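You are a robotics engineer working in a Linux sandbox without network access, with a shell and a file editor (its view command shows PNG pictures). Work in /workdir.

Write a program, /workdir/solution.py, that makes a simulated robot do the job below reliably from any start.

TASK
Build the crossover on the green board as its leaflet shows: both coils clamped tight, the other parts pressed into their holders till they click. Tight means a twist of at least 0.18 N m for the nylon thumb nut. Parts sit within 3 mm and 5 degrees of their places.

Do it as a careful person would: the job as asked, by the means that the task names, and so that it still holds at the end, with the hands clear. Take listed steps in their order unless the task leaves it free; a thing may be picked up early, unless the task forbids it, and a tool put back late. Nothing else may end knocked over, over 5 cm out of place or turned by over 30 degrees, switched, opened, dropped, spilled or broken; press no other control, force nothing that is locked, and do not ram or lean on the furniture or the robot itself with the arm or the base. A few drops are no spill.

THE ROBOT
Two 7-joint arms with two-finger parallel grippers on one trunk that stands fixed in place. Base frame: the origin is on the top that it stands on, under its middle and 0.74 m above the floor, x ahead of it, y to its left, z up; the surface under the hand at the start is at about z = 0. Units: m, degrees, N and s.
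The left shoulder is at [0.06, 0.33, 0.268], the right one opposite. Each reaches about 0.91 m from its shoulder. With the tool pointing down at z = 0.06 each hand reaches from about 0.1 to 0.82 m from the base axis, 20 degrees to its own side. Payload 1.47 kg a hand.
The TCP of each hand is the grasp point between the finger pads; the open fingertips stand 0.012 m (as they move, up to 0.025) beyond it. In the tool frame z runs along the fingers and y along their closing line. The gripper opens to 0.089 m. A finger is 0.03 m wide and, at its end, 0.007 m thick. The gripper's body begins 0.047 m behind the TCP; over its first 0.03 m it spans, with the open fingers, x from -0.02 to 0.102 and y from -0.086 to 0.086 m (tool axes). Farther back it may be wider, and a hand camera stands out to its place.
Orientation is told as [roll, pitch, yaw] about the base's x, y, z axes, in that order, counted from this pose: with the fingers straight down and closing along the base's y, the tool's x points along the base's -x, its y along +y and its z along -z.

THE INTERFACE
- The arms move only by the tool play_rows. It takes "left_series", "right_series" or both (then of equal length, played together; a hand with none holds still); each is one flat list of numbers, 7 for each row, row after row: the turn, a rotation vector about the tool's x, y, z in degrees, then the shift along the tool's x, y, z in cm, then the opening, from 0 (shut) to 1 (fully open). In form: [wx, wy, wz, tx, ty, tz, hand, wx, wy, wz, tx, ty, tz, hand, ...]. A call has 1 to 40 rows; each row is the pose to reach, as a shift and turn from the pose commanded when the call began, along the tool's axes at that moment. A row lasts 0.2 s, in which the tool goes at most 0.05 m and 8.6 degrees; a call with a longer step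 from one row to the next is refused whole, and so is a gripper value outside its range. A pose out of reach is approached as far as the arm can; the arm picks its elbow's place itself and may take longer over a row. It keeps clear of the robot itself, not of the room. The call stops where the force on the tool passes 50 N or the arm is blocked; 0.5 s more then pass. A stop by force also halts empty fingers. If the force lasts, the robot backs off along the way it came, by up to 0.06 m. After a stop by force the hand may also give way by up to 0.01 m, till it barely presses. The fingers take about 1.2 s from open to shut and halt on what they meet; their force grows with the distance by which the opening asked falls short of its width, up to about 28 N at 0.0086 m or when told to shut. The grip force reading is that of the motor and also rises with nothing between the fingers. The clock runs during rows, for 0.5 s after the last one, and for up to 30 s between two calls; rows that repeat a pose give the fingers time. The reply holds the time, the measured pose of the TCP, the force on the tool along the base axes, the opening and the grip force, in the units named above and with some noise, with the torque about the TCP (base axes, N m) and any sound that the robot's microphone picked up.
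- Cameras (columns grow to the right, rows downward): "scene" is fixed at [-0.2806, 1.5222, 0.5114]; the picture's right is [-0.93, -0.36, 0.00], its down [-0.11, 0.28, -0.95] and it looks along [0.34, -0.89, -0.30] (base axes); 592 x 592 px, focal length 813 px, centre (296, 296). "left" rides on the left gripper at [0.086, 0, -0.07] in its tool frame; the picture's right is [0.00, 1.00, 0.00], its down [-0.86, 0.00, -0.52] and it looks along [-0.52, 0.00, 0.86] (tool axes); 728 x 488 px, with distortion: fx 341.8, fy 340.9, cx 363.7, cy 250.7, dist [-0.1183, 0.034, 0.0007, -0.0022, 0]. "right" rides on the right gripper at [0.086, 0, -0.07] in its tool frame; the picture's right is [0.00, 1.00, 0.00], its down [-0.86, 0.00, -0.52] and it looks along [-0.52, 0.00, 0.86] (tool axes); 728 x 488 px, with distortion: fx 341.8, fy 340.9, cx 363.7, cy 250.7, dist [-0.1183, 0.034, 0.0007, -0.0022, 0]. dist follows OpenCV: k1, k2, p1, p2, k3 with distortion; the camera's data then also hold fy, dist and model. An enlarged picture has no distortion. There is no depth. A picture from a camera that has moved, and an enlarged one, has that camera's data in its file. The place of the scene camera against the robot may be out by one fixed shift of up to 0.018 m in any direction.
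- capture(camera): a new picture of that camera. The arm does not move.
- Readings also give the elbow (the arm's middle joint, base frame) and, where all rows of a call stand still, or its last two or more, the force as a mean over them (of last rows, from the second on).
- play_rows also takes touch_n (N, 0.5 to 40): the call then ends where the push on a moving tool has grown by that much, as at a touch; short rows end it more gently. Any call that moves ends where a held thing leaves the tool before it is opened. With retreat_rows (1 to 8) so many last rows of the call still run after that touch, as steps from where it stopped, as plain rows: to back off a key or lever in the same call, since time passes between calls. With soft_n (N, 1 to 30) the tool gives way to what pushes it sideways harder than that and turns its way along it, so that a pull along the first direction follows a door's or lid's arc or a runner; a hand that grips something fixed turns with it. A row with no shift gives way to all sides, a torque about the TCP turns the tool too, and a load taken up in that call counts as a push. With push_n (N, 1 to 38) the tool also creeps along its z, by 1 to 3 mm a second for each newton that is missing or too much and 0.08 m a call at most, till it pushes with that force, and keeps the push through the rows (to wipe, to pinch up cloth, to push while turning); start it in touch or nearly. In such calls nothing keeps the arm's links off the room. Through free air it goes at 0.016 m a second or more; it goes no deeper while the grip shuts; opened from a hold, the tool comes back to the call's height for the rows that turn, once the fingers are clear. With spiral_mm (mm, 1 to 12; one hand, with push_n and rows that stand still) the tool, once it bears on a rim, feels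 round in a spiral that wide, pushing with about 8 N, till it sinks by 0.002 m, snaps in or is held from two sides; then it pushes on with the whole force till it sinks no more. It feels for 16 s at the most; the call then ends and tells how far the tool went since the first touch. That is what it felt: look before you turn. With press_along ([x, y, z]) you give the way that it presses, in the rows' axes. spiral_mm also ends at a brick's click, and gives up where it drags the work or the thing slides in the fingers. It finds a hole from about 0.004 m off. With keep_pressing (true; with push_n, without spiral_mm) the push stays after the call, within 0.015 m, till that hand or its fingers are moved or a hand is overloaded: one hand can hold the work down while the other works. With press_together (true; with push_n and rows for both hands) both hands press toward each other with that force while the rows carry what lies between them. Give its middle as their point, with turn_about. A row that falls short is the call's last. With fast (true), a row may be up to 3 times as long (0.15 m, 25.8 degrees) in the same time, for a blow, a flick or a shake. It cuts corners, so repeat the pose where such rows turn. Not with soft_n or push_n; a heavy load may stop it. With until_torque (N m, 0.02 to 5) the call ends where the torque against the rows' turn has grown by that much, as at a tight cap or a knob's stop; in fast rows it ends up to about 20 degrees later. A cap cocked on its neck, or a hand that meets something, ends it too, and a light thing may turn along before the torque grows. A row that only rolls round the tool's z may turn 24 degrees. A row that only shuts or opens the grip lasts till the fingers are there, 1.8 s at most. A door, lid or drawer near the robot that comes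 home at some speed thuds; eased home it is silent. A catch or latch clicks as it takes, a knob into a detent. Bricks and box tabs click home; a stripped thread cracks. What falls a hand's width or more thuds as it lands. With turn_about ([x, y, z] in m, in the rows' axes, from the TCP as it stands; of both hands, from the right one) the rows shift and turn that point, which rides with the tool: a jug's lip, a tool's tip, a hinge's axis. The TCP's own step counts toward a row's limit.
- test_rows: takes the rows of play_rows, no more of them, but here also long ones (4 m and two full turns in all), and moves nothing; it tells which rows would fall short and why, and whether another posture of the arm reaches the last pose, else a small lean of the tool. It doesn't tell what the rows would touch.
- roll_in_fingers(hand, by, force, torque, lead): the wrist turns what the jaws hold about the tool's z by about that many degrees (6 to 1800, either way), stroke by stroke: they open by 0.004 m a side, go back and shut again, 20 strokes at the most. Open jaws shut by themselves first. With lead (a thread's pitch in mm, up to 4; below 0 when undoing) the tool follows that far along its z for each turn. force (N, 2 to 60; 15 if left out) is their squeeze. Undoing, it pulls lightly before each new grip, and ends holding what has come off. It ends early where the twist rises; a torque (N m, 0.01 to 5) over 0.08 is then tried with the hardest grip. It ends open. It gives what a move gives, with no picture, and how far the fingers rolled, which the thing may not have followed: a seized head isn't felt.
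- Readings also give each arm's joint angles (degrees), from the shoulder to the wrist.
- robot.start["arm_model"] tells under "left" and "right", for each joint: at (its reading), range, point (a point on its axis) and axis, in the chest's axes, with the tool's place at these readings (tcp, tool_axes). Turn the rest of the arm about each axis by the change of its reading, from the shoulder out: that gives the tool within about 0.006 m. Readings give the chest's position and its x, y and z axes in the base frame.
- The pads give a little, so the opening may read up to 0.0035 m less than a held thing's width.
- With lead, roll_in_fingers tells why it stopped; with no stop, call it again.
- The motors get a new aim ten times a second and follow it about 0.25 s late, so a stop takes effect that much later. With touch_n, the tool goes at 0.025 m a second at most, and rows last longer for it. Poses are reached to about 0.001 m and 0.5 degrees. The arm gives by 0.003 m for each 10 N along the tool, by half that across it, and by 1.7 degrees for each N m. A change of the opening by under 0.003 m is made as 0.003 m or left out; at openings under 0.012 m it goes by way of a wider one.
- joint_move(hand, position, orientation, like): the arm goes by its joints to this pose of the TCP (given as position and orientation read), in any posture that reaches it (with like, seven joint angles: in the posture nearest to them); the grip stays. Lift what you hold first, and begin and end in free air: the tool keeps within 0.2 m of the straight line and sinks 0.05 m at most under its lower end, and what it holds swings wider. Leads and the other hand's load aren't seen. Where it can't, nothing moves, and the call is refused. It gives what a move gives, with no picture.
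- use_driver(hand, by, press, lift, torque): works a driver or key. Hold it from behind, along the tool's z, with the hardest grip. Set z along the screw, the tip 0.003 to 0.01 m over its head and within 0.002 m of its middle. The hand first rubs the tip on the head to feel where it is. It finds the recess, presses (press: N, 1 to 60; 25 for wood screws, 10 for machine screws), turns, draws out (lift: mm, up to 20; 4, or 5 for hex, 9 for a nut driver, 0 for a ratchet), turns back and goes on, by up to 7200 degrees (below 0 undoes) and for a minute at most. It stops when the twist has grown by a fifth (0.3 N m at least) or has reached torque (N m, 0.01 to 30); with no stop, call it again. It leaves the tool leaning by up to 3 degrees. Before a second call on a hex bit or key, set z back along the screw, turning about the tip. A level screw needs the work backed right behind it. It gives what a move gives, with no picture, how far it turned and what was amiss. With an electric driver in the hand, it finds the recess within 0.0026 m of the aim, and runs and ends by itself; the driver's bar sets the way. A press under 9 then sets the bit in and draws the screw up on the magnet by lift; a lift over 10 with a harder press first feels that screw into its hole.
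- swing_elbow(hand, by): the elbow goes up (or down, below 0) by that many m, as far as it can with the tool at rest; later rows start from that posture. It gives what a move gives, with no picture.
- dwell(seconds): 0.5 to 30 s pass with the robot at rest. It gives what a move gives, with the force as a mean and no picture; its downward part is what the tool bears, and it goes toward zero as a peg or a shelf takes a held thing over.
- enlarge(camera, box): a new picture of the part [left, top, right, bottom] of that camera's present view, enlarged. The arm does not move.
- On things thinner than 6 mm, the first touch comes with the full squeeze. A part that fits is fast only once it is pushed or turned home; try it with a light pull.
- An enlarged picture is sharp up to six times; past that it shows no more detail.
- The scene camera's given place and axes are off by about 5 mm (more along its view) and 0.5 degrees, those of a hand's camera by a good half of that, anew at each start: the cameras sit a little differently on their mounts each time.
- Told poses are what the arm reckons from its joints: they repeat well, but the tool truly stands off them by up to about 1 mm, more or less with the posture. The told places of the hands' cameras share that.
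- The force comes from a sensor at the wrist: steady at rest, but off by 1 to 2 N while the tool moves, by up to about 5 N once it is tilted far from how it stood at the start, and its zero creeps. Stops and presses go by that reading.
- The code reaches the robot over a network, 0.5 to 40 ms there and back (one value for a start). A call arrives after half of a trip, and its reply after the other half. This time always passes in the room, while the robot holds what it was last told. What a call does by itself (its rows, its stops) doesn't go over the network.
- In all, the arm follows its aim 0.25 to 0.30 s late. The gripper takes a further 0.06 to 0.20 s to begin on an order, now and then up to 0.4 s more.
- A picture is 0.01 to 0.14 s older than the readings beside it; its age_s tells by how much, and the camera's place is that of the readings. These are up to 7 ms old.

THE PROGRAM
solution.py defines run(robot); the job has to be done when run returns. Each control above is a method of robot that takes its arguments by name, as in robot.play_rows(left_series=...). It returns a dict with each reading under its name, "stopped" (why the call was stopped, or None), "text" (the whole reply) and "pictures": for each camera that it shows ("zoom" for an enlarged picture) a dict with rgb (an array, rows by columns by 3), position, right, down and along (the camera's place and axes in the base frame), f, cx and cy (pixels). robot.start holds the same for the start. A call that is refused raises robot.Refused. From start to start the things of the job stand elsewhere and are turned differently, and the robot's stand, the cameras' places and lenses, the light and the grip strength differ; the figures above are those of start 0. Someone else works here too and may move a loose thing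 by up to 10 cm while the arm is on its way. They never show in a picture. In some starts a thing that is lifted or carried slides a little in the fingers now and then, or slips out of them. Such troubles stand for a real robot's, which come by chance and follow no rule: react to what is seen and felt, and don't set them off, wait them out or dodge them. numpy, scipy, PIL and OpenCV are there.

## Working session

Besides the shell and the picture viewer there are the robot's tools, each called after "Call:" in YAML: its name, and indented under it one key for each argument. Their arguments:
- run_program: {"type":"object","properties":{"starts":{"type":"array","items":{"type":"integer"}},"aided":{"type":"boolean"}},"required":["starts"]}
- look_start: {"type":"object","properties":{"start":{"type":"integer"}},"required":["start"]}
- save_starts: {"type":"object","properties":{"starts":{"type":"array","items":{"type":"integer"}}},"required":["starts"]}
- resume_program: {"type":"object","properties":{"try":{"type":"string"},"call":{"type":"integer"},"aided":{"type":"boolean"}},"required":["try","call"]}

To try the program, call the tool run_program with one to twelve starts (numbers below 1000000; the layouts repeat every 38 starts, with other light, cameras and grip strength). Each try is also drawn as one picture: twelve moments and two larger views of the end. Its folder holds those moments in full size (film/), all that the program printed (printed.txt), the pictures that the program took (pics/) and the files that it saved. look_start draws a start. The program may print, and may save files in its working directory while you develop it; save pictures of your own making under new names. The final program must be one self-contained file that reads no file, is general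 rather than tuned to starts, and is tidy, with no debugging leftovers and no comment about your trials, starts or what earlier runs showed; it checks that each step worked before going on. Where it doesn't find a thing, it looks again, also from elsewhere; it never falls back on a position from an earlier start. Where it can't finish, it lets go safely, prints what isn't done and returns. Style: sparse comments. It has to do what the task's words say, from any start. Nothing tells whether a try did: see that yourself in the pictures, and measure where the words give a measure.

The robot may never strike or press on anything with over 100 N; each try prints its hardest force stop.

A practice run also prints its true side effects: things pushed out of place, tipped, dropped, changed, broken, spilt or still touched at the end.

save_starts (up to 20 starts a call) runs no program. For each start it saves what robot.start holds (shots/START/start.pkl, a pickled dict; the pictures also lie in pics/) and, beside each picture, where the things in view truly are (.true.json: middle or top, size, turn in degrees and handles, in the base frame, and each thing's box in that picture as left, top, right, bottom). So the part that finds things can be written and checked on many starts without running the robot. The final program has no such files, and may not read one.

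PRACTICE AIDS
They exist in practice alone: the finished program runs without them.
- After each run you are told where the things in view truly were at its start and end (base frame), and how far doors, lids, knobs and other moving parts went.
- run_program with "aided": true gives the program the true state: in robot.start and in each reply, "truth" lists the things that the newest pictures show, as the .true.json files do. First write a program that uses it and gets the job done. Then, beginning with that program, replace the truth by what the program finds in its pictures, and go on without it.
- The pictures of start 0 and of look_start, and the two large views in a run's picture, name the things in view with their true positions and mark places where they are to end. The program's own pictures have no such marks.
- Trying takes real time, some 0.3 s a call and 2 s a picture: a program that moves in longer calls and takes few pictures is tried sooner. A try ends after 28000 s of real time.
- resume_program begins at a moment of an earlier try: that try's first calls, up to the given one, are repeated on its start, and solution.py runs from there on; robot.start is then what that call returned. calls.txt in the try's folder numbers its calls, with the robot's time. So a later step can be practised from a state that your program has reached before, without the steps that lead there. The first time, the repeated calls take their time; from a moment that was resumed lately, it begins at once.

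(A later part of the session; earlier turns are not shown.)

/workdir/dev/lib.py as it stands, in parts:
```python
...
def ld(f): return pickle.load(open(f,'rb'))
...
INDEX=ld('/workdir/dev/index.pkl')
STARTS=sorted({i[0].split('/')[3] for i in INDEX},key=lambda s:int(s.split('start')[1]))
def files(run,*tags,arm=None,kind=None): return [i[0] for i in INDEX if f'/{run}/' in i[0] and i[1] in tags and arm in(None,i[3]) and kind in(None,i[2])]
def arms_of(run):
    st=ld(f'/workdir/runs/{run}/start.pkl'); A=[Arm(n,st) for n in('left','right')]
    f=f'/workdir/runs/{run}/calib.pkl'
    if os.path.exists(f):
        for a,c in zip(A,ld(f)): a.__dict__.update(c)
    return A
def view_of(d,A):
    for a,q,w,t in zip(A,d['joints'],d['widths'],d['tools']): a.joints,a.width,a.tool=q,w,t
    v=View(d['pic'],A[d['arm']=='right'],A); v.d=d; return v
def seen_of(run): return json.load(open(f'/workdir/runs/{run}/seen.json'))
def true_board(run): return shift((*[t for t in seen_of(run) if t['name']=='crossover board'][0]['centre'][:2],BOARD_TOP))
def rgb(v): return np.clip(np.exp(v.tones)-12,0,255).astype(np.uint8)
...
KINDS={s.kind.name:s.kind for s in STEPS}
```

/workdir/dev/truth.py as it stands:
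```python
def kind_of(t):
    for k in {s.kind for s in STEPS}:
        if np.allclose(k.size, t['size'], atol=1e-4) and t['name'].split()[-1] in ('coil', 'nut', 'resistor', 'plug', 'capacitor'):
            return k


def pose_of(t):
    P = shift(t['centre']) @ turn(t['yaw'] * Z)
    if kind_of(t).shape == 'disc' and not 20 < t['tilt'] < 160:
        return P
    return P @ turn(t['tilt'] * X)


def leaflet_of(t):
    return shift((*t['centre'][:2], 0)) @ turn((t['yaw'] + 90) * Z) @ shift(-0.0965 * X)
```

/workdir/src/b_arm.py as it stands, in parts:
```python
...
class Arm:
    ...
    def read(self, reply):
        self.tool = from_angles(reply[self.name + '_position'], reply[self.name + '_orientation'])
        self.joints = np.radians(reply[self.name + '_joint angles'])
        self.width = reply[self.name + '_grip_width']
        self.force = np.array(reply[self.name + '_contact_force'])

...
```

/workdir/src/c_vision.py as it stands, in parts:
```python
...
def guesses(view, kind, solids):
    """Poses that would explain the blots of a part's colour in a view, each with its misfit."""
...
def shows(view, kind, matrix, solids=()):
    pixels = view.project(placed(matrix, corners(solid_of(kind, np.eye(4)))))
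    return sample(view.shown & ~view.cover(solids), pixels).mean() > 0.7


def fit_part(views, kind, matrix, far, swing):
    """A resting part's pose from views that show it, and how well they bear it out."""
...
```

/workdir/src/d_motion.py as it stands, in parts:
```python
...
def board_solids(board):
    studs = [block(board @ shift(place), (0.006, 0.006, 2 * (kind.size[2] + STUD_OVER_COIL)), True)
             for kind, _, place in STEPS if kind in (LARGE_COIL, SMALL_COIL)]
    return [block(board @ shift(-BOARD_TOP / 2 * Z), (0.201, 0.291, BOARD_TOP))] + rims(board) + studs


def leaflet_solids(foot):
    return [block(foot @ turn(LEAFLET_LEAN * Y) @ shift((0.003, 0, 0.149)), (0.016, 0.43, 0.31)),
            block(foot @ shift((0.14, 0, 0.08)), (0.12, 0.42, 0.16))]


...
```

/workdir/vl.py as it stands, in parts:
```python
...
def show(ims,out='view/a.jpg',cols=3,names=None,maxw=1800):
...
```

```bash
cd /workdir && cat src/g_build.py dev/aided.py dev/log.py dev/truth.py dev/lib.py
```

```text
# ---------------------------------------------------------------- doing the job

class Builder(Watcher):
    def holder(self):
        return next((arm for arm in self.arms if arm.load), None)

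    def fit(self, step):
        """Brings a part to its place, one move at a time from however things stand."""
        self.barred, misses = [], 0
        for _ in range(MOVES_PER_STEP):
            try:
                arm, seaters = self.holder(), self.seaters(step)
                if not arm:
                    self.pick(step, seaters)
                    misses = 0
                    continue
                way = self.seating(arm, arm.hold, step) if misses < 2 and held_from_above(step.kind, arm.hold) else None
                holds = [hold for hold in taker_holds(step.kind, arm.hold, self.lean) if misses < 2
                         and self.seating(self.other(arm), hold, step)]
                if way:
                    return self.seat(way, step)
                if holds:
                    self.hand_over(arm, holds, step)
                else:
                    self.lay_down(arm, seaters)
            except Trouble as trouble:
                print(f'{step.label}: {trouble}')
                misses += 1
        raise Stuck(f'the {step.kind.name} could not be brought to {step.label}')

    def choose(self, step, seaters):
        things = self.candidates(step.kind)
        picks = [(self.onward_picks(thing, [thing.pose], seaters)[0], thing) for thing in things]
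        picks = [pair for pair in picks if pair[0]]
        if picks:
            return min(picks, key=lambda pair: pair[0].way.cost)
        for thing in things:
            pick = self.relay_pick(thing, seaters)
            if pick:
                return pick, thing
        for thing in things:
            thing.lost = True
        raise Trouble(f'no way to take hold of the {step.kind.name}')

    def pick(self, step, seaters):
        for _ in range(8):
            (way, hold), thing = self.choose(step, seaters)
            arm, width = way.arm, grip_width(step.kind, hold)
            self.hover(way)
            self.grip(arm, width + PLAY)
            self.sight(arm, thing)
            goal = self.regrasp(thing, way.goal, hold)
            if goal is not None:
                if self.can_descend(arm, goal, thing):
                    break
                self.barred.append((arm, goal))
        else:
            raise Trouble(f'the {step.kind.name} is not where it can be taken')
        above = shift((way.hover - way.goal)[:3, 3]) @ goal
        self.move_freely(arm, above)
        self.move(arm, goal, step=0.005, touch_n=5)
        if np.linalg.norm((arm.tool - goal)[:3, 3]) > 3 * MM:
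            self.barred.append((arm, goal))
            self.move_freely(arm, above)
            raise Trouble('the hand met something on its way down')
        tool = goal @ shift((inverse(goal) @ arm.tool)[:3, 3] * (1, 0, 1))
        self.grip(arm, 0)
        part = squared(step.kind, goal @ inverse(hold), tool[:3, 1], arm.width)
        if part is None:
            self.grip(arm, max(arm.width, width) + PLAY)
            self.move_freely(arm, above)
            raise Trouble(f'the fingers did not close on the {step.kind.name}')
        arm.load, arm.hold = thing, plain_hold(step.kind, inverse(part) @ tool)
        self.move_freely(arm, above)

    def lay_down(self, arm, seaters):
        thing = arm.load
        self.inspect(arm)
        way = self.laying(arm, thing, arm.hold, seaters) or self.laying(arm, thing, arm.hold, None)
        if not way:
            raise Stuck(f'there is no room to lay the {thing.kind.name} down')
        self.hover(way)
        self.move_freely(arm, shift(0.03 * Z) @ way.goal)
        self.move(arm, shift(-0.01 * Z) @ way.goal, step=0.003, touch_n=3)
        self.release(arm, PLAY)
        thing.pose = settled(thing.kind, thing.pose, 0)
        self.move_freely(arm, way.hover)

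    def release(self, arm, play):
        thing, arm.load = arm.load, None
        thing.pose = arm.tool @ inverse(arm.hold)
        self.grip(arm, arm.width + play)

    def hand_over(self, giver, holds, step):
        thing, taker = giver.load, self.other(giver)
        offer, (way, hold) = self.exchange(giver, holds)
        self.hover(offer)
        self.grip(taker, thing.kind.size[1] + PLAY)
        self.hover(way)
        part = self.inspect_offer(giver, taker)
        holds = [fresh for fresh in taker_holds(thing.kind, giver.hold, self.lean) if np.allclose(fresh[:3, :3], hold[:3, :3])]
        if not holds:
            raise Trouble(f'the {thing.kind.name} has slid in the fingers')
        goal = part @ holds[0]
        above = goal @ shift(-np.linalg.norm((way.hover - way.goal)[:3, 3]) * Z)
        self.move_freely(taker, above)
        self.move(taker, goal, step=0.005, touch_n=4)
        hold = holds[0] @ shift((inverse(goal) @ taker.tool)[:3, 3] * (1, 0, 1))
        if hold[2, 3] - holds[0][2, 3] < 3 * MM:
            self.grip(taker, 0)
        self.check_load(giver)
        if abs(taker.width - thing.kind.size[1]) > 4 * MM:
            self.grip(taker, max(taker.width, thing.kind.size[1]) + PLAY)
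            self.move_freely(taker, above)
            raise Trouble(f'the {taker.name} hand did not get hold of the {thing.kind.name}')
        self.release(giver, PLAY)
        taker.load, taker.hold = thing, hold
        self.move_freely(giver, giver.aim @ shift(-0.06 * Z))

    def seat(self, way, step):
        arm, thing, kind = way.arm, way.arm.load, step.kind
        self.hover(way)
        self.inspect(arm, over_board=True)
        if not held_from_above(kind, arm.hold):
            raise Trouble(f'the {kind.name} has slid in the fingers')
        goals = [seat_pose(self.board, step) @ spin @ arm.hold for spin in spins(kind)]
        goal = max(goals, key=lambda goal: goal[:3, 0] @ arm.tool[:3, 0])
        above = shift((way.hover - way.goal)[:3, 3]) @ goal
        entry = RIM_HEIGHT.get(kind.shape, STUD_OVER_COIL + kind.size[2] * (kind is not NUT))
        self.move_freely(arm, shift((entry + 0.012) * Z) @ goal)
        self.move(arm, shift(-3 * MM * Z) @ goal, step=0.002, touch_n=4)
        settle = self.screw_down if kind is NUT else self.slip_on if kind.shape == 'disc' else self.press_in
        try:
            settle(arm, goal, entry)
        except Trouble:
            self.move(arm, above)
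            raise
        if arm.load:
            self.release(arm, 0.008)
        thing.pose, thing.seated = seat_pose(self.board, step), True
        self.move(arm, shift((above[2, 3] - arm.aim[2, 3]) * Z) @ arm.aim)

    def feel_in(self, arm, goal, entry):
        if height_over(arm, goal) > entry - MM:
            self.press(arm, 9, pause=2, spiral_mm=4)

    def slip_on(self, arm, goal, entry):
        self.feel_in(arm, goal, entry)
        if height_over(arm, goal) > 1.5 * MM:
            self.move(arm, shift(-(height_over(arm, goal) + 3 * MM) * Z) @ arm.aim, step=0.003, touch_n=9)
        if height_over(arm, goal) > 2.5 * MM:
            raise Trouble('the coil does not go over its stud')

    def screw_down(self, arm, goal, entry):
        self.feel_in(arm, goal, entry)
        if height_over(arm, goal) > entry - MM:
            raise Trouble('the nut does not find its stud')
        nut, arm.load = arm.load, None
        for _ in range(5):
            reply = self.call('roll_in_fingers', hand=arm.name, by=1800, force=15, torque=NUT_TORQUE, lead=1.0)
            arm.aim, arm.opening = arm.tool, arm.width
            if 'torque asked' in (reply['stopped'] or ''):
                return
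            if 'nothing' in (reply['stopped'] or ''):
                break
        self.grip(arm, NUT.size[0] + PLAY)
        nut.pose, nut.lost = arm.tool @ inverse(arm.hold), True
        raise Trouble('the nut does not get tight')

    def press_in(self, arm, goal, entry):
        for force in (10, 20, 30):
            reply = self.press(arm, force)
            if 'snap' in reply['text']:
                return
            if force == 10 and height_over(arm, goal) > entry - MM:
                if 'snap' in self.press(arm, 20, pause=2, spiral_mm=4)['text']:
                    return
        raise Trouble('the part does not click home')


def height_over(arm, goal):
    return arm.tool[2, 3] - goal[2, 3]


def run(robot):
    builder, left = Builder(robot), list(STEPS)
    try:
        builder.survey()
        while left:
            builder.fit(left[0])
            left.pop(0)
    except (Stuck, Trouble) as why:
        print(f'Stopped: {why}. Not done:', ', '.join(f'{step.kind.name} at {step.label}' for step in left))
    for arm in builder.arms:
        try:
            builder.park(arm)
        except Trouble as why:
            print(why)

class Watcher(Planner):
    def pic(self, arm, tag, box=None, **more):
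        return keep(self, arm, self.robot.enlarge(camera=arm.name, box=box) if box else self.robot.capture(camera=arm.name), tag, **more)

    def bare_table(self):
        return np.array([(x, y, 0) for x in np.arange(.12, .5, .02) for y in np.arange(-.33, .4, .02) + self.board[1, 3]])

    def survey(self):
        pickle.dump({k: v for k, v in self.robot.start.items() if k != 'pictures'}, open('start.pkl', 'wb'))
        seen = []
        for arm in self.arms:
            self.move(arm, shift((0.36 - arm.tool[2, 3]) * Z) @ arm.aim)
        for arm in self.arms:
            s = arm.side
            for x, y, yaw in ((.3, .2, 0), (.28, .3, -90), (.44, .25, 180), (.22, .1, 180), (.44, .58, 180), (.2, .6, 180), (.28, .45, 90)):
                way = self.best_way(arm, [downward((x, y * s, .36), (yaw + d) * s) for d in ((0, 15, -15) if yaw == 0 else (0,))], OPEN, 0)
                if not way: print('no view', arm.name, x, y, yaw); continue
                self.hover(way)
                for t in self.pic(arm, 'survey'):
                    if not any(o['name'] == t['name'] and np.allclose(o['centre'], t['centre'], atol=.005) for o in seen): seen.append(t)
        self.floor = 0; json.dump(seen, open('seen.json', 'w'))
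        for t in seen:
            if kind_of(t): self.things.append(Thing(kind_of(t), pose_of(t)))
            if t['name'] == 'crossover board': self.board = shift((*t['centre'][:2], BOARD_TOP))
            if t['name'] == 'crossover leaflet': self.scenery += leaflet_solids(leaflet_of(t))
            elif t['name'] != 'crossover board' and not kind_of(t): self.scenery.append(block(shift(t['centre']) @ turn(t['yaw'] * Z), t['size']))
        for arm in self.arms[::-1]:
            to = unit((arm.base - self.board[:3, 3]) * (1, 1, 0))
            for yaw in (90, 180, -90):
                for d in (0, .04, .08, .12, .16, -.04, -.08):
                    way = self.best_way(arm, [downward(self.board[:3, 3] + to * d + .16 * Z, yaw)], OPEN, 0)
                    if way and way.cost < 1.6: break
                if not way: print('no board view', arm.name, yaw); continue
                self.hover(way); self.pic(arm, 'board')

    def true_one(self, tr, thing, where):
        others = [t for t in self.things if t is not thing and t.kind is thing.kind]
        c = [t for t in tr if kind_of(t) is thing.kind and all(np.linalg.norm(o.pose[:3, 3] - t['centre']) > .008 for o in others)]
        return min(c, key=lambda t: np.linalg.norm(where - t['centre']), default=None)

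    def candidates(self, kind):
        for thing in self.things:
            if thing.lost and thing.kind is kind:
                for k, p in enumerate([thing.pose[:3, 3], (.3, .2), (.3, -.2), (.3, .5), (.3, -.5), (.2, 0)]):
                    ways = [self.best_way(arm, [downward((*p[:2], .3), y) for y in range(0, 360, 45)], OPEN, 0) for arm in self.arms]
                    way = min(filter(None, ways), key=lambda w: w.cost, default=None)
                    if not way: continue
                    self.hover(way); self.grip(way.arm, OPEN)
                    t = self.true_one(self.pic(way.arm, 'search', kind=kind.name), thing, thing.pose[:3, 3])
                    if t: say('   FOUND', t, 'lost at', thing.pose[:3, 3] * 1000); thing.pose, thing.lost = pose_near(t, thing), False; break
                else: raise Stuck('lost')
        return [t for t in self.things if t.kind is kind and not t.seated]

    def sight(self, arm, thing):
        t = self.true_one(self.pic(arm, 'sight', kind=thing.kind.name, guess=thing.pose), thing, thing.pose[:3, 3])
        self.pic(arm, 'sightzoom', [274, 160, 454, 340], kind=thing.kind.name, guess=thing.pose)
        if not t: thing.lost = True; raise Trouble('not seen')
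        if np.linalg.norm(thing.pose[:3, 3] - t['centre']) > .004: say('   MOVED', thing.pose[:3, 3] * 1000, t)
        thing.pose = pose_near(t, thing)

    def held(self, arm, tr):
        P = arm.tool @ inverse(arm.hold); t = self.true_one(tr, arm.load, P[:3, 3])
        if not t: say('   not seen in hand'); return
        d = (t['centre'] - P[:3, 3]) @ arm.tool[:3, :3]
        say('   inhand', arm.load.kind.name, d * 1000, 'tilt', t['tilt'], 'exp %.0f' % np.degrees(np.arccos(np.clip(P[2, 2], -1, 1))), 'SLID' if np.linalg.norm(d) > .0025 else '')
        if np.linalg.norm(d) > .0015: arm.hold = arm.hold @ shift(-d * (1, 0, 1))

    def inspect(self, arm, over_board=False):
        m = dict(kind=arm.load.kind.name, guess=arm.tool @ inverse(arm.hold), board=self.board)
        tr = self.pic(arm, 'seat' if over_board else 'held', **m)
        if over_board: self.pic(arm, 'seatzoom', [244, 190, 484, 430], **m)
        self.held(arm, tr)

    def inspect_offer(self, giver, taker):
        m = dict(kind=giver.load.kind.name, guess=giver.tool @ inverse(giver.hold))
        self.pic(giver, 'giver', **m)
        self.held(giver, self.pic(taker, 'taker', **m))
        return giver.tool @ inverse(giver.hold)


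def pose_near(t, thing):
    P = pose_of(t)
    if thing.kind.shape == 'can' and 60 < t['tilt'] < 120 and P[:3, 2] @ thing.pose[:3, 2] < -.7: P = pose_of(dict(t, yaw=t['yaw'] + 180))
    return P

import pickle, json, time, os
LOG = open('log.txt', 'w', buffering=1)
def say(*a): print(*a, file=LOG)
np.set_printoptions(precision=1, suppress=True, linewidth=200)
_call = Mover.call
def logged_call(self, control, **k):
    r = _call(self, control, **k)
    if control in ('capture', 'enlarge'): return r
    h = k.get('hand') or ('left' if 'left_series' in k else 'right'); a = self.arms[h == 'right']
    ex = [l for l in r['text'].split('\n') if not l.startswith(('t:', 'left_', 'right_', 'chest', 'left joints allow', 'right joints allow', 'stops so far'))]
    say('%6.1f' % r['t'], control[:5], h[0], {x: v for x, v in k.items() if x in ('touch_n', 'push_n', 'spiral_mm', 'by', 'soft_n')} or '', a.tool[:3, 3] * 1000, 'F', a.force, 'w%.1f' % (a.width * 1000), 'g%.0f' % r[h + '_grip_force'], np.degrees(a.joints).round().astype(int).tolist() if control[0] == 'j' else '', ' | '.join(ex)[:260])
    return r
Mover.call = logged_call
NPIC = [0]
def keep(self, arm, r, tag, **more):
    os.makedirs('data', exist_ok=True); tr = r.get('truth')
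    if isinstance(tr, dict): tr = tr['things']
    pickle.dump(dict(pic=list(r['pictures'].values())[0], arm=arm.name, tool=arm.tool, tag=tag, joints=[a.joints for a in self.arms], widths=[a.width for a in self.arms], tools=[a.tool for a in self.arms], holds=[a.hold if a.load else None for a in self.arms], truth=tr, **more), open('data/%03d_%s.pkl' % (NPIC[0], tag), 'wb'))
    say('   pic', NPIC[0], tag); NPIC[0] += 1
    return tr


def kind_of(t):
    for k in {s.kind for s in STEPS}:
        if np.allclose(k.size, t['size'], atol=1e-4) and t['name'].split()[-1] in ('coil', 'nut', 'resistor', 'plug', 'capacitor'):
            return k


def pose_of(t):
    P = shift(t['centre']) @ turn(t['yaw'] * Z)
    if kind_of(t).shape == 'disc' and not 20 < t['tilt'] < 160:
        return P
    return P @ turn(t['tilt'] * X)


def leaflet_of(t):
    return shift((*t['centre'][:2], 0)) @ turn((t['yaw'] + 90) * Z) @ shift(-0.0965 * X)

# offline access to the program's sources
import os;os.environ['OMP_NUM_THREADS']='1';os.environ['OPENBLAS_NUM_THREADS']='1'
import sys,pickle,time,json,types,glob
sys.path.insert(0,'/workdir')
for _f in ('src/a_head.py','src/b_arm.py','src/c_vision.py','src/d_motion.py','src/e_plan.py','dev/truth.py'):
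    if os.path.exists('/workdir/'+_f): exec(compile(open('/workdir/'+_f).read(),'/workdir/'+_f,'exec'))
from vl import show
np.set_printoptions(precision=3,suppress=True,linewidth=170)
def ld(f): return pickle.load(open(f,'rb'))
def proj(p,T,P):
    q=placed(inverse(T),P); x=q[...,0]/q[...,2]; y=q[...,1]/q[...,2]
    if 'dist' in p:
        k1,k2,p1,p2,k3=p['dist']; r=x*x+y*y; s=1+r*(k1+r*(k2+r*k3))
        x,y=x*s+2*p1*x*y+p2*(r+2*x*x),y*s+p1*(r+2*y*y)+2*p2*x*y
    return np.stack([p['f']*x+p['cx'],p.get('fy',p['f'])*y+p['cy']],-1),q[...,2]
def wire(S):
    h=S.half
    if S.round:
        a=np.linspace(0,2*np.pi,25);L=[np.c_[h[0]*np.cos(a),h[0]*np.sin(a),a*0+z] for z in(-h[2],h[2])]
        L+=[np.linspace((h[0]*c,h[0]*s,-h[2]),(h[0]*c,h[0]*s,h[2]),12) for c,s in((1,0),(0,1),(-1,0),(0,-1))]
    else:
        L=[]
        for ax in range(3):
            for s,t in product((1,-1),(1,-1)):
                a=np.roll([1,s,t],ax)*h;b=np.roll([-1,s,t],ax)*h;L.append(np.linspace(a,b,10))
    return [placed(S.pose,l) for l in L]
def draw(im,p,T,lines,col=(255,0,0)):
    for l in lines:
        uv,z=proj(p,T,l);ok=(z>.03)&(abs(uv-364).max(1)<700)
        for a,b,o in zip(uv,uv[1:],ok&np.roll(ok,-1)):
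            if o: cv2.line(im,tuple((a*16).astype(int)),tuple((b*16).astype(int)),col,1,cv2.LINE_AA,4)
def ortho(p,T,c,half,z,res):
    xs=c[0]+np.arange(half[0],-half[0],-res); ys=c[1]+np.arange(half[1],-half[1],-res)
    A,B=np.meshgrid(xs,ys,indexing='ij'); uv,d=proj(p,T,np.stack([A,B,A*0+z],-1)); uv[d<.02]=-9
    return cv2.remap(p['rgb'],*uv.astype(np.float32).transpose(2,0,1),cv2.INTER_LINEAR)
INDEX=ld('/workdir/dev/index.pkl')
STARTS=sorted({i[0].split('/')[3] for i in INDEX},key=lambda s:int(s.split('start')[1]))
def files(run,*tags,arm=None,kind=None): return [i[0] for i in INDEX if f'/{run}/' in i[0] and i[1] in tags and arm in(None,i[3]) and kind in(None,i[2])]
def arms_of(run):
    st=ld(f'/workdir/runs/{run}/start.pkl'); A=[Arm(n,st) for n in('left','right')]
    f=f'/workdir/runs/{run}/calib.pkl'
    if os.path.exists(f):
        for a,c in zip(A,ld(f)): a.__dict__.update(c)
    return A
def view_of(d,A):
    for a,q,w,t in zip(A,d['joints'],d['widths'],d['tools']): a.joints,a.width,a.tool=q,w,t
    v=View(d['pic'],A[d['arm']=='right'],A); v.d=d; return v
def seen_of(run): return json.load(open(f'/workdir/runs/{run}/seen.json'))
def true_board(run): return shift((*[t for t in seen_of(run) if t['name']=='crossover board'][0]['centre'][:2],BOARD_TOP))
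def rgb(v): return np.clip(np.exp(v.tones)-12,0,255).astype(np.uint8)
def paint(im,v,edges,col=(255,0,0),k=1):
    for a,b in (v.project(edges)*k+(k-1)/2).clip(-3000,3000): cv2.line(im,tuple((a*16).astype(int)),tuple((b*16).astype(int)),col,1,cv2.LINE_AA,4)
    return im
KINDS={s.kind.name:s.kind for s in STEPS}
```

```bash
cd /workdir && cat vl.py && cat > /tmp/t1.py <<'E'
exec(open('/workdir/dev/lib.py').read())
from collections import Counter
print(Counter(i[1] for i in INDEX))
ims=[];names=[]
for k in KINDS:
    fs=[i[0] for i in INDEX if i[1]=='sightzoom' and i[2]==k]
    for f in fs[1:40:11][:3]:
        d=ld(f); ims.append(d['pic']['rgb']); names.append(f.split('/')[3][4:]+' '+f.split('/')[-1][:3])
show(ims,'view/a.jpg',6,names,1900)
E
python3 /tmp/t1.py
```

```text
import sys,pickle,cv2,numpy as np
def show(ims,out='view/a.jpg',cols=3,names=None,maxw=1800):
    H=max(i.shape[0] for i in ims);W=max(i.shape[1] for i in ims)
    L=[]
    for k,i in enumerate(ims):
        c=np.zeros((H,W,3),np.uint8);c[:i.shape[0],:i.shape[1]]=i[:,:,::-1] if i.ndim==3 else i[:,:,None]
        cv2.putText(c,str(names[k] if names else k),(4,16),0,.55,(0,0,255),2)
        L.append(c)
    cols=min(cols,len(L))
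    while len(L)%cols: L.append(L[0]*0)
    m=np.vstack([np.hstack(L[i:i+cols]) for i in range(0,len(L),cols)])
    if m.shape[1]>maxw: m=cv2.resize(m,None,fx=maxw/m.shape[1],fy=maxw/m.shape[1],interpolation=cv2.INTER_AREA)
    cv2.imwrite(out,m)
if __name__=='__main__':
    L=pickle.load(open(sys.argv[1]+'/log.pkl','rb')); idx=[int(x) for x in sys.argv[3:]] or range(len(L))
    show([L[i]['rgb'] for i in idx],cols=int(sys.argv[2]),names=list(idx))
Counter({'sight': 268, 'sightzoom': 268, 'survey': 182, 'seat': 182, 'seatzoom': 182, 'giver': 108, 'taker': 108, 'board': 78, 'held': 71, 'search': 56})
```

View /workdir/view/a.jpg

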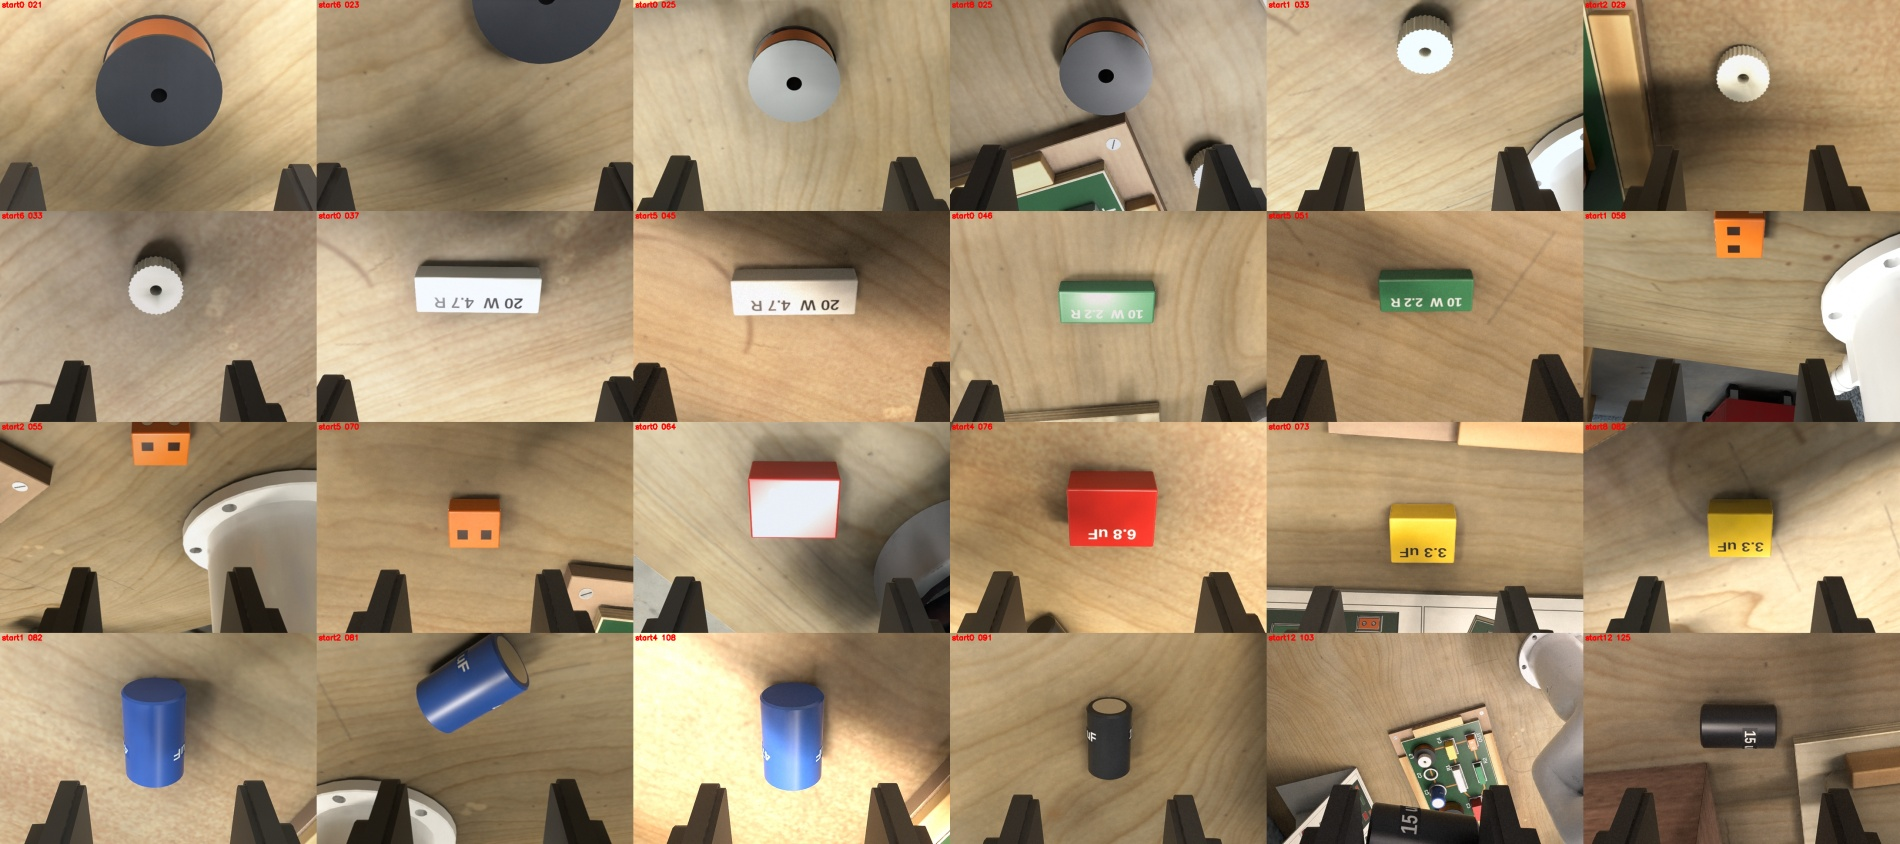

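```bash
cd /workdir && cat > /tmp/t2.py <<'E'
exec(open('/workdir/dev/lib.py').read())
run=sys.argv[1]
A=arms_of(run); V=[view_of(ld(f),A) for f in files(run,'survey')]
show([rgb(v) for v in V],'view/a.jpg',4,None,2000)
E
python3 /tmp/t2.py 021_start3; python3 -c "
exec(open('/workdir/dev/lib.py').read())
print(STARTS)"
```

```text
['021_start0', '020_start1', '021_start2', '021_start3', '021_start4', '021_start5', '021_start6', '021_start7', '021_start8', '021_start9', '021_start10', '021_start11', '021_start12']
```

View /workdir/view/a.jpg

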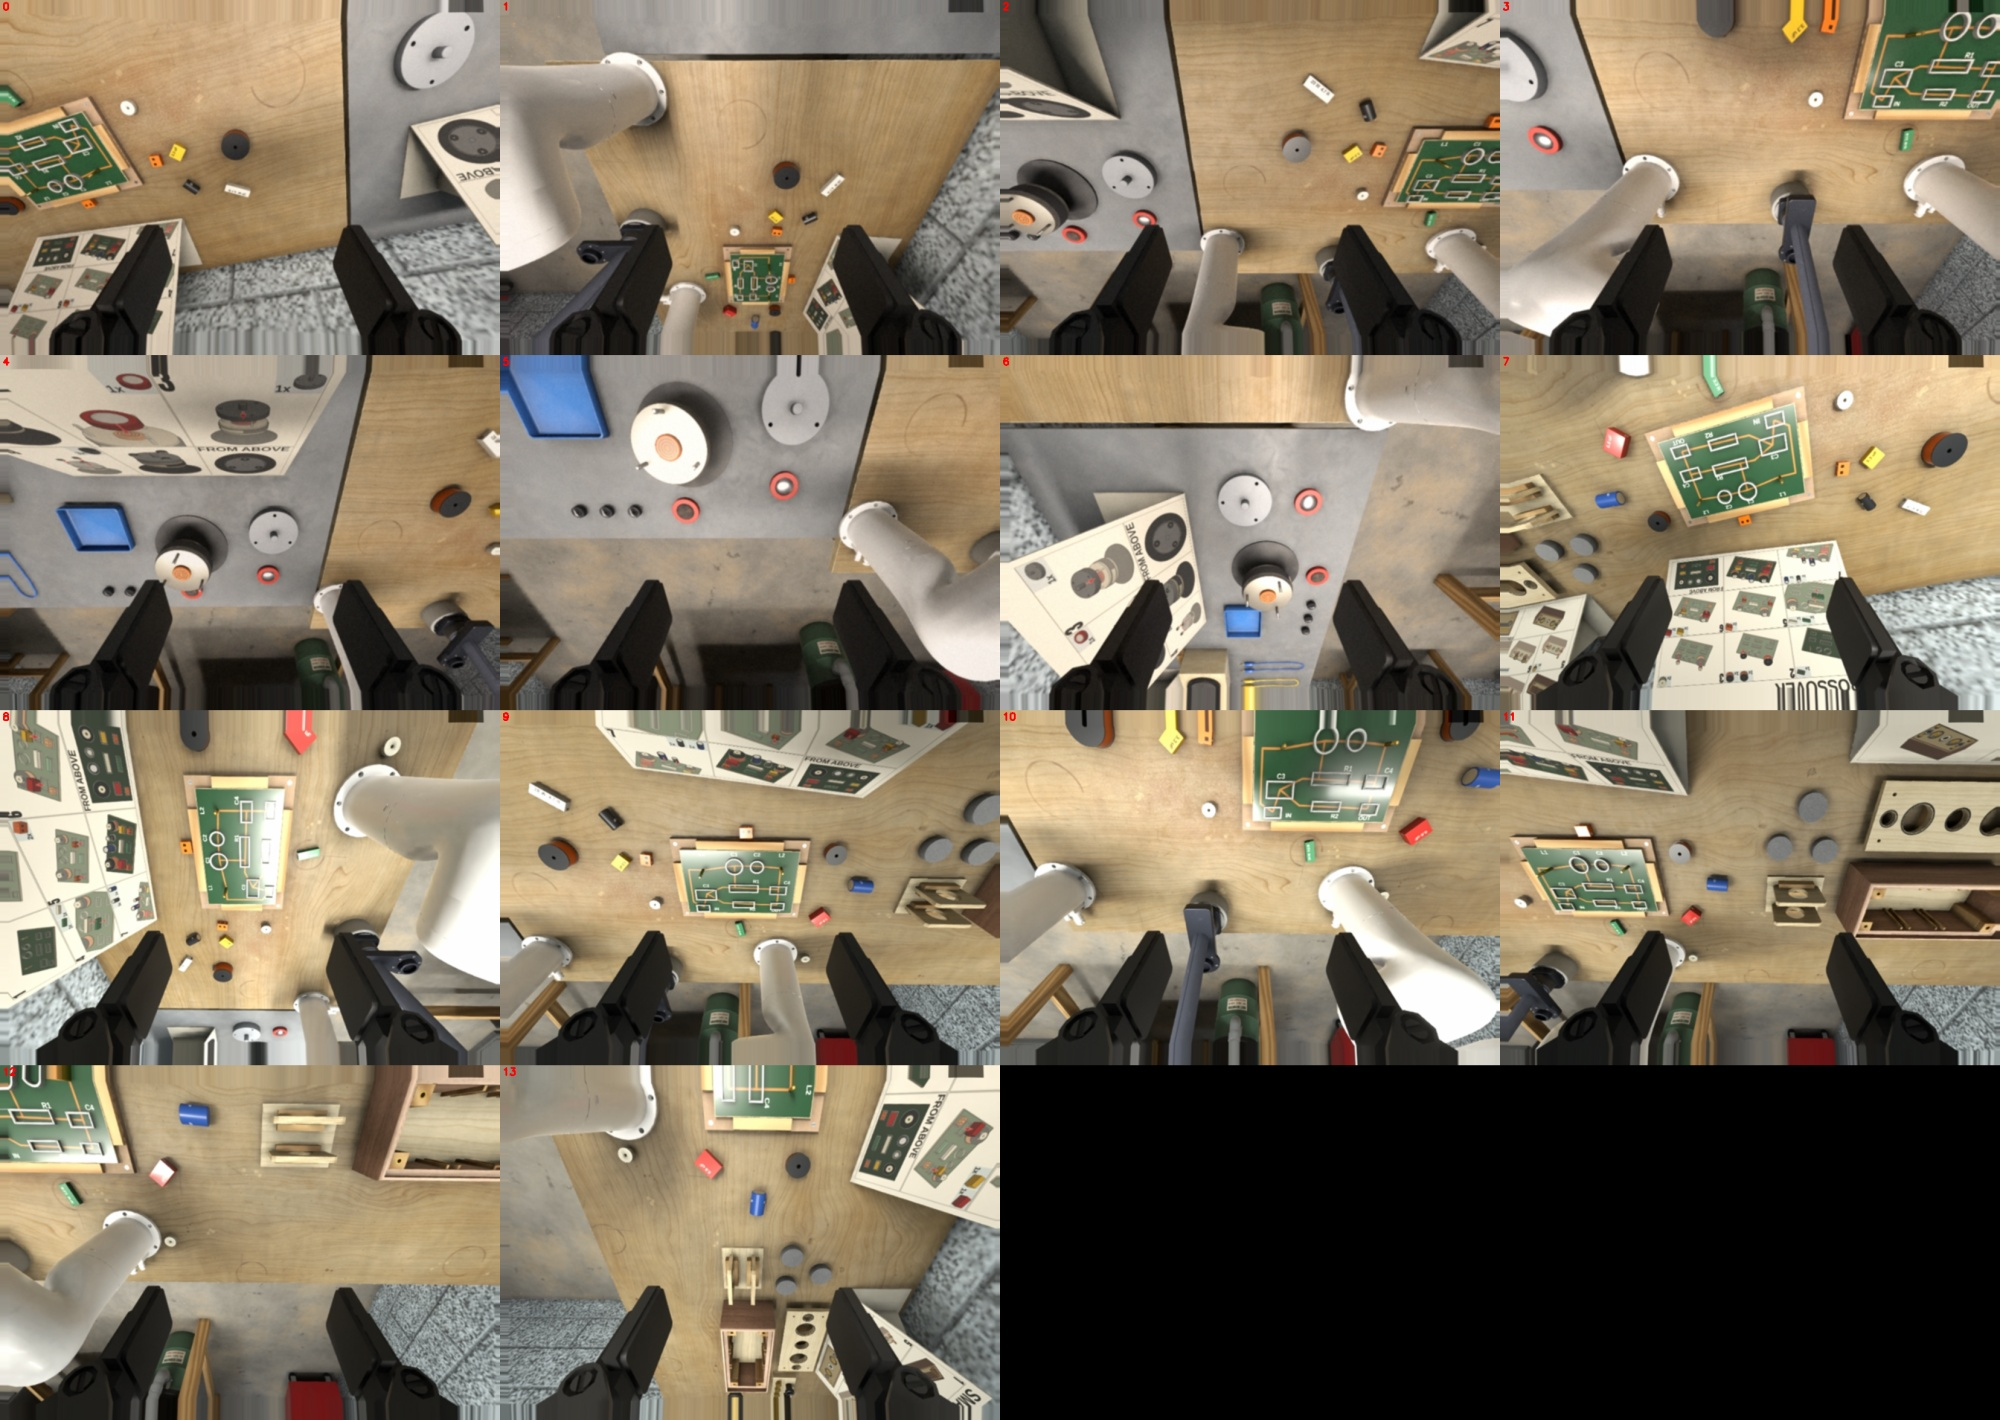

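```bash
cd /workdir && cat > /tmp/t3.py <<'E'
exec(open('/workdir/dev/lib.py').read())
def disc(run):
    A=arms_of(run); V=[view_of(ld(f),A) for f in files(run,'survey')]
    B=true_board(run); S=seen_of(run)
    foot=leaflet_of([t for t in S if t['name']=='crossover leaflet'][0])
    solids=board_solids(B)[:1]+leaflet_solids(foot)
    T=[t for t in S if kind_of(t)]
    t0=time.time()
    for v in V: v.edges; v.light
    t1=time.time()
    out=[]
    for kind in KINDS.values():
        G=sorted([g for v in V for g in guesses(v,kind,solids)],key=lambda g:g[0])
        done=[]
        for mis,P in G:
            if any(np.linalg.norm(P[:3,3]-Q[:3,3])<.012 and abs(abs(P[2,:3])@abs(Q[2,:3]))>.9 for Q in done): continue
            done.append(P)
            n=sum(np.linalg.norm(P[:3,3]-Q[:3,3])<.012 and abs(abs(P[2,:3])@abs(Q[2,:3]))>.9 for _,Q in G)
            W=[v for v in V if shows(v,kind,P,leaflet_solids(foot))]
            W=sorted(W,key=lambda v:np.linalg.norm(v.eye-P[:3,3]))[:4]
            if not W: continue
            M,q,c=fit_part(W,kind,P,.004,10)
            t=min(T,key=lambda t:np.linalg.norm(M[:3,3]-t['centre'])); e=np.linalg.norm(M[:3,3]-t['centre'])
            right=kind_of(t) is kind and e<.01 and abs(M[2,:3])@abs(pose_of(t)[2,:3])>.9
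            out.append((run,kind.name,right,e*1000,mis*1000,n,len(W),q,c,M,t))
    print(run,'prep %.1f fit %.1f'%(t1-t0,time.time()-t1),len(out),'missing',[(t['name'],t['centre']) for t in T if not any(o[2] and o[-1] is t for o in out)])
    return out
R=[]
for run in STARTS[int(sys.argv[1])::2]: R+=disc(run)
pickle.dump(R,open(f'/tmp/disc{sys.argv[1]}.pkl','wb'))
E
python3 /tmp/t3.py 0 & python3 /tmp/t3.py 1; wait
```

```text
020_start1 prep 5.9 fit 6.9 151 missing []
021_start3 prep 3.3 fit 7.0 157 missing []
021_start5 prep 2.1 fit 6.8 157 missing []
021_start7 prep 2.2 fit 6.0 131 missing []
021_start9 prep 1.6 fit 10.4 243 missing []
021_start11 prep 1.8 fit 8.4 192 missing []
021_start0 prep 7.6 fit 8.7 196 missing []
021_start2 prep 2.9 fit 6.1 130 missing []
021_start4 prep 1.8 fit 7.4 163 missing []
021_start6 prep 2.3 fit 7.2 166 missing []
021_start8 prep 2.3 fit 6.8 150 missing []
021_start10 prep 2.5 fit 7.0 158 missing []
021_start12 prep 3.5 fit 6.9 149 missing []
```

```bash
cd /workdir && cat > /tmp/t4.py <<'E'
exec(open('/workdir/dev/lib.py').read())
R=ld('/tmp/disc0.pkl')+ld('/tmp/disc1.pkl')
for k in KINDS:
    T=[o for o in R if o[1]==k and o[2]]; F=[o for o in R if o[1]==k and not o[2]]
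    a=np.array([o[3:9] for o in T])
    print(k,len(T),len(F),'err max %.1f mis max %.1f n min %d; q'%(a[:,0].max(),a[:,1].max(),a[:,2].min()),np.percentile(a[:,4],[0,10,50,100]).round(2),'c',np.percentile(a[:,5],[0,10,50,100]).round(2))
    for o in sorted(F,key=lambda o:-o[7]*o[8])[:5]: print('     ',o[0][4:],'err %.0f mis %.1f n %d W %d q %.2f c %.2f'%o[3:9],o[9][:3,3],o[9][2,:3].round(),o[10]['name'] if o[3]<15 else '')
E
python3 /tmp/t4.py
```

```text
large coil 14 142 err max 1.3 mis max 3.4 n min 3; q [0.51 0.59 0.63 0.69] c [0.98 0.98 0.99 1.  ]
      start11 err 752 mis 4.0 n 1 W 1 q 0.36 c 0.92 [ 0.341 -1.146  0.029] [0. 1. 0.] 
      start2 err 96 mis 2.8 n 3 W 4 q 0.31 c 0.94 [ 0.386 -0.536  0.014] [0. 0. 1.] 
      start0 err 133 mis 2.6 n 4 W 4 q 0.31 c 0.95 [ 0.338 -0.188  0.014] [0. 0. 1.] 
      start1 err 143 mis 2.4 n 4 W 4 q 0.28 c 0.98 [ 0.387 -0.439  0.014] [0. 0. 1.] 
      start7 err 125 mis 2.9 n 4 W 4 q 0.28 c 0.96 [ 0.385 -0.586  0.014] [0. 0. 1.] 
small coil 13 251 err max 3.0 mis max 1.0 n min 5; q [0.4  0.55 0.61 0.66] c [0.98 0.98 0.99 1.  ]
      start9 err 731 mis 1.7 n 3 W 4 q 0.40 c 0.80 [ 0.319 -0.641  0.01 ] [0. 0. 1.] 
      start3 err 240 mis 2.4 n 4 W 4 q 0.28 c 0.98 [ 0.381 -0.731  0.01 ] [0. 0. 1.] 
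      start7 err 219 mis 2.4 n 4 W 4 q 0.27 c 0.98 [ 0.382 -0.681  0.01 ] [0. 0. 1.] 
      start9 err 211 mis 2.4 n 6 W 4 q 0.26 c 0.98 [ 0.467 -0.091  0.01 ] [0. 0. 1.] 
      start1 err 230 mis 2.7 n 4 W 4 q 0.27 c 0.95 [ 0.379 -0.531  0.01 ] [0. 0. 1.] 
thumb nut 27 442 err max 2.7 mis max 3.7 n min 2; q [0.31 0.48 0.55 0.62] c [0.36 0.75 0.88 0.93]
      start5 err 18 mis 1.9 n 1 W 4 q 0.36 c 0.86 [0.306 0.32  0.013] [0. 1. 0.] 
      start4 err 457 mis 2.0 n 2 W 4 q 0.37 c 0.80 [0.155 0.729 0.008] [0. 0. 1.] 
      start8 err 414 mis 2.9 n 1 W 4 q 0.33 c 0.88 [0.156 0.63  0.008] [0. 0. 1.] 
      start10 err 508 mis 2.6 n 2 W 4 q 0.36 c 0.78 [0.156 0.728 0.008] [0. 0. 1.] 
      start7 err 413 mis 2.8 n 2 W 4 q 0.33 c 0.84 [0.157 0.581 0.008] [0. 0. 1.] 
white resistor 14 194 err max 1.3 mis max 3.7 n min 3; q [0.54 0.55 0.6  0.67] c [0.72 0.84 0.94 0.99]
      start12 err 1441 mis 3.3 n 1 W 1 q 0.44 c 0.94 [-0.542  1.507  0.007] [0. 1. 0.] 
      start5 err 1474 mis 3.2 n 1 W 1 q 0.43 c 0.94 [-0.54   1.507  0.007] [0. 1. 0.] 
      start8 err 1465 mis 3.8 n 1 W 1 q 0.42 c 0.91 [-0.53   1.496  0.007] [0. 1. 0.] 
      start10 err 3 mis 1.1 n 5 W 4 q 0.36 c 1.00 [0.286 0.239 0.009] [0. 0. 1.] ceramic resistor
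      start0 err 980 mis 4.0 n 1 W 1 q 0.43 c 0.75 [-0.272  1.48   0.007] [0. 1. 0.] 
green resistor 13 26 err max 3.4 mis max 2.0 n min 4; q [0.46 0.49 0.56 0.62] c [0.44 0.59 0.77 1.  ]
      start10 err 3 mis 1.1 n 7 W 4 q 0.38 c 1.00 [ 0.413 -0.334  0.009] [0. 0. 1.] ceramic resistor
      start7 err 3 mis 0.7 n 7 W 4 q 0.32 c 1.00 [ 0.456 -0.338  0.009] [0. 0. 1.] ceramic resistor
      start2 err 3 mis 1.0 n 6 W 4 q 0.30 c 0.92 [ 0.433 -0.226  0.009] [0. 0. 1.] ceramic resistor
      start12 err 7 mis 0.9 n 7 W 4 q 0.29 c 0.78 [ 0.436 -0.207  0.009] [0. 0. 1.] ceramic resistor
      start0 err 4 mis 1.1 n 9 W 4 q 0.32 c 0.70 [ 0.243 -0.098  0.009] [0. 0. 1.] ceramic resistor
plug 26 295 err max 2.9 mis max 1.2 n min 3; q [0.43 0.47 0.53 0.63] c [0.05 0.44 0.75 1.  ]
      start6 err 1130 mis 3.8 n 1 W 1 q 0.58 c 0.58 [-0.599  1.126  0.013] [-1.  0.  0.] 
      start12 err 5 mis 1.5 n 4 W 4 q 0.33 c 0.73 [ 0.404 -0.455  0.011] [0. 0. 1.] terminal plug
      start10 err 1423 mis 2.6 n 1 W 1 q 0.24 c 0.98 [-0.339  1.53   0.007] [0. 1. 0.] 
      start10 err 5 mis 1.2 n 6 W 4 q 0.25 c 0.94 [0.501 0.257 0.011] [0. 0. 1.] terminal plug
      start6 err 1135 mis 3.2 n 1 W 1 q 0.50 c 0.47 [-0.603  1.13   0.011] [0. 0. 1.] 
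red capacitor 13 80 err max 1.9 mis max 1.6 n min 3; q [0.5  0.56 0.61 0.66] c [0.68 0.69 0.93 1.  ]
      start0 err 7 mis 1.4 n 5 W 4 q 0.31 c 0.98 [-0.036  0.106  0.016] [0. 0. 1.] film capacitor
      start4 err 7 mis 1.7 n 8 W 4 q 0.29 c 0.98 [ 0.14  -0.21   0.016] [0. 0. 1.] film capacitor
      start12 err 7 mis 1.5 n 7 W 4 q 0.26 c 1.00 [ 0.061 -0.18   0.016] [0. 0. 1.] film capacitor
      start1 err 7 mis 1.2 n 6 W 4 q 0.26 c 0.95 [ 0.483 -0.235  0.016] [0. 0. 1.] film capacitor
      start5 err 7 mis 2.6 n 6 W 4 q 0.35 c 0.71 [ 0.343 -0.376  0.016] [0. 0. 1.] film capacitor
yellow capacitor 13 75 err max 2.5 mis max 2.2 n min 1; q [0.45 0.52 0.58 0.65] c [0.5  0.6  0.79 1.  ]
      start3 err 7 mis 1.5 n 8 W 4 q 0.24 c 0.91 [0.343 0.025 0.013] [0. 0. 1.] film capacitor
      start6 err 5 mis 1.1 n 7 W 4 q 0.27 c 0.77 [ 0.142 -0.129  0.013] [0. 0. 1.] film capacitor
      start2 err 5 mis 1.1 n 6 W 4 q 0.21 c 0.96 [0.111 0.023 0.013] [0. 0. 1.] film capacitor
      start1 err 6 mis 1.0 n 8 W 4 q 0.28 c 0.72 [ 0.139 -0.121  0.013] [0. 0. 1.] film capacitor
      start3 err 10 mis 1.8 n 8 W 4 q 0.24 c 0.80 [0.342 0.033 0.016] [-1.  0.  0.] film capacitor
blue capacitor 13 9 err max 3.2 mis max 1.8 n min 3; q [0.46 0.5  0.53 0.57] c [0.93 0.96 0.98 1.  ]
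      start5 err 12 mis 3.0 n 1 W 4 q 0.16 c 0.78 [ 0.426 -0.194  0.023] [0. 0. 1.] round capacitor
      start11 err 12 mis 2.5 n 2 W 4 q 0.15 c 0.79 [ 0.051 -0.124  0.023] [0. 0. 1.] round capacitor
      start1 err 12 mis 2.8 n 2 W 4 q 0.13 c 0.82 [ 0.219 -0.232  0.023] [0. 0. 1.] round capacitor
      start10 err 14 mis 2.7 n 1 W 4 q 0.15 c 0.72 [ 0.234 -0.23   0.023] [0. 0. 1.] round capacitor
      start3 err 13 mis 3.3 n 1 W 4 q 0.13 c 0.82 [ 0.296 -0.516  0.023] [0. 0. 1.] round capacitor
black capacitor 13 470 err max 6.7 mis max 3.2 n min 3; q [0.32 0.4  0.44 0.51] c [0.82 0.84 0.98 1.  ]
      start10 err 925 mis 3.4 n 1 W 1 q 0.51 c 0.88 [0.65  1.171 0.011] [0. 1. 0.] 
      start1 err 881 mis 2.8 n 1 W 1 q 0.46 c 0.94 [0.637 1.143 0.011] [0. 1. 0.] 
      start6 err 776 mis 3.2 n 1 W 1 q 0.40 c 1.00 [0.441 1.084 0.011] [0. 1. 0.] 
      start10 err 829 mis 2.7 n 1 W 1 q 0.41 c 0.98 [0.442 1.085 0.011] [0. 1. 0.] 
      start1 err 751 mis 3.1 n 1 W 1 q 0.40 c 1.00 [0.439 1.084 0.011] [0. 1. 0.] 
```

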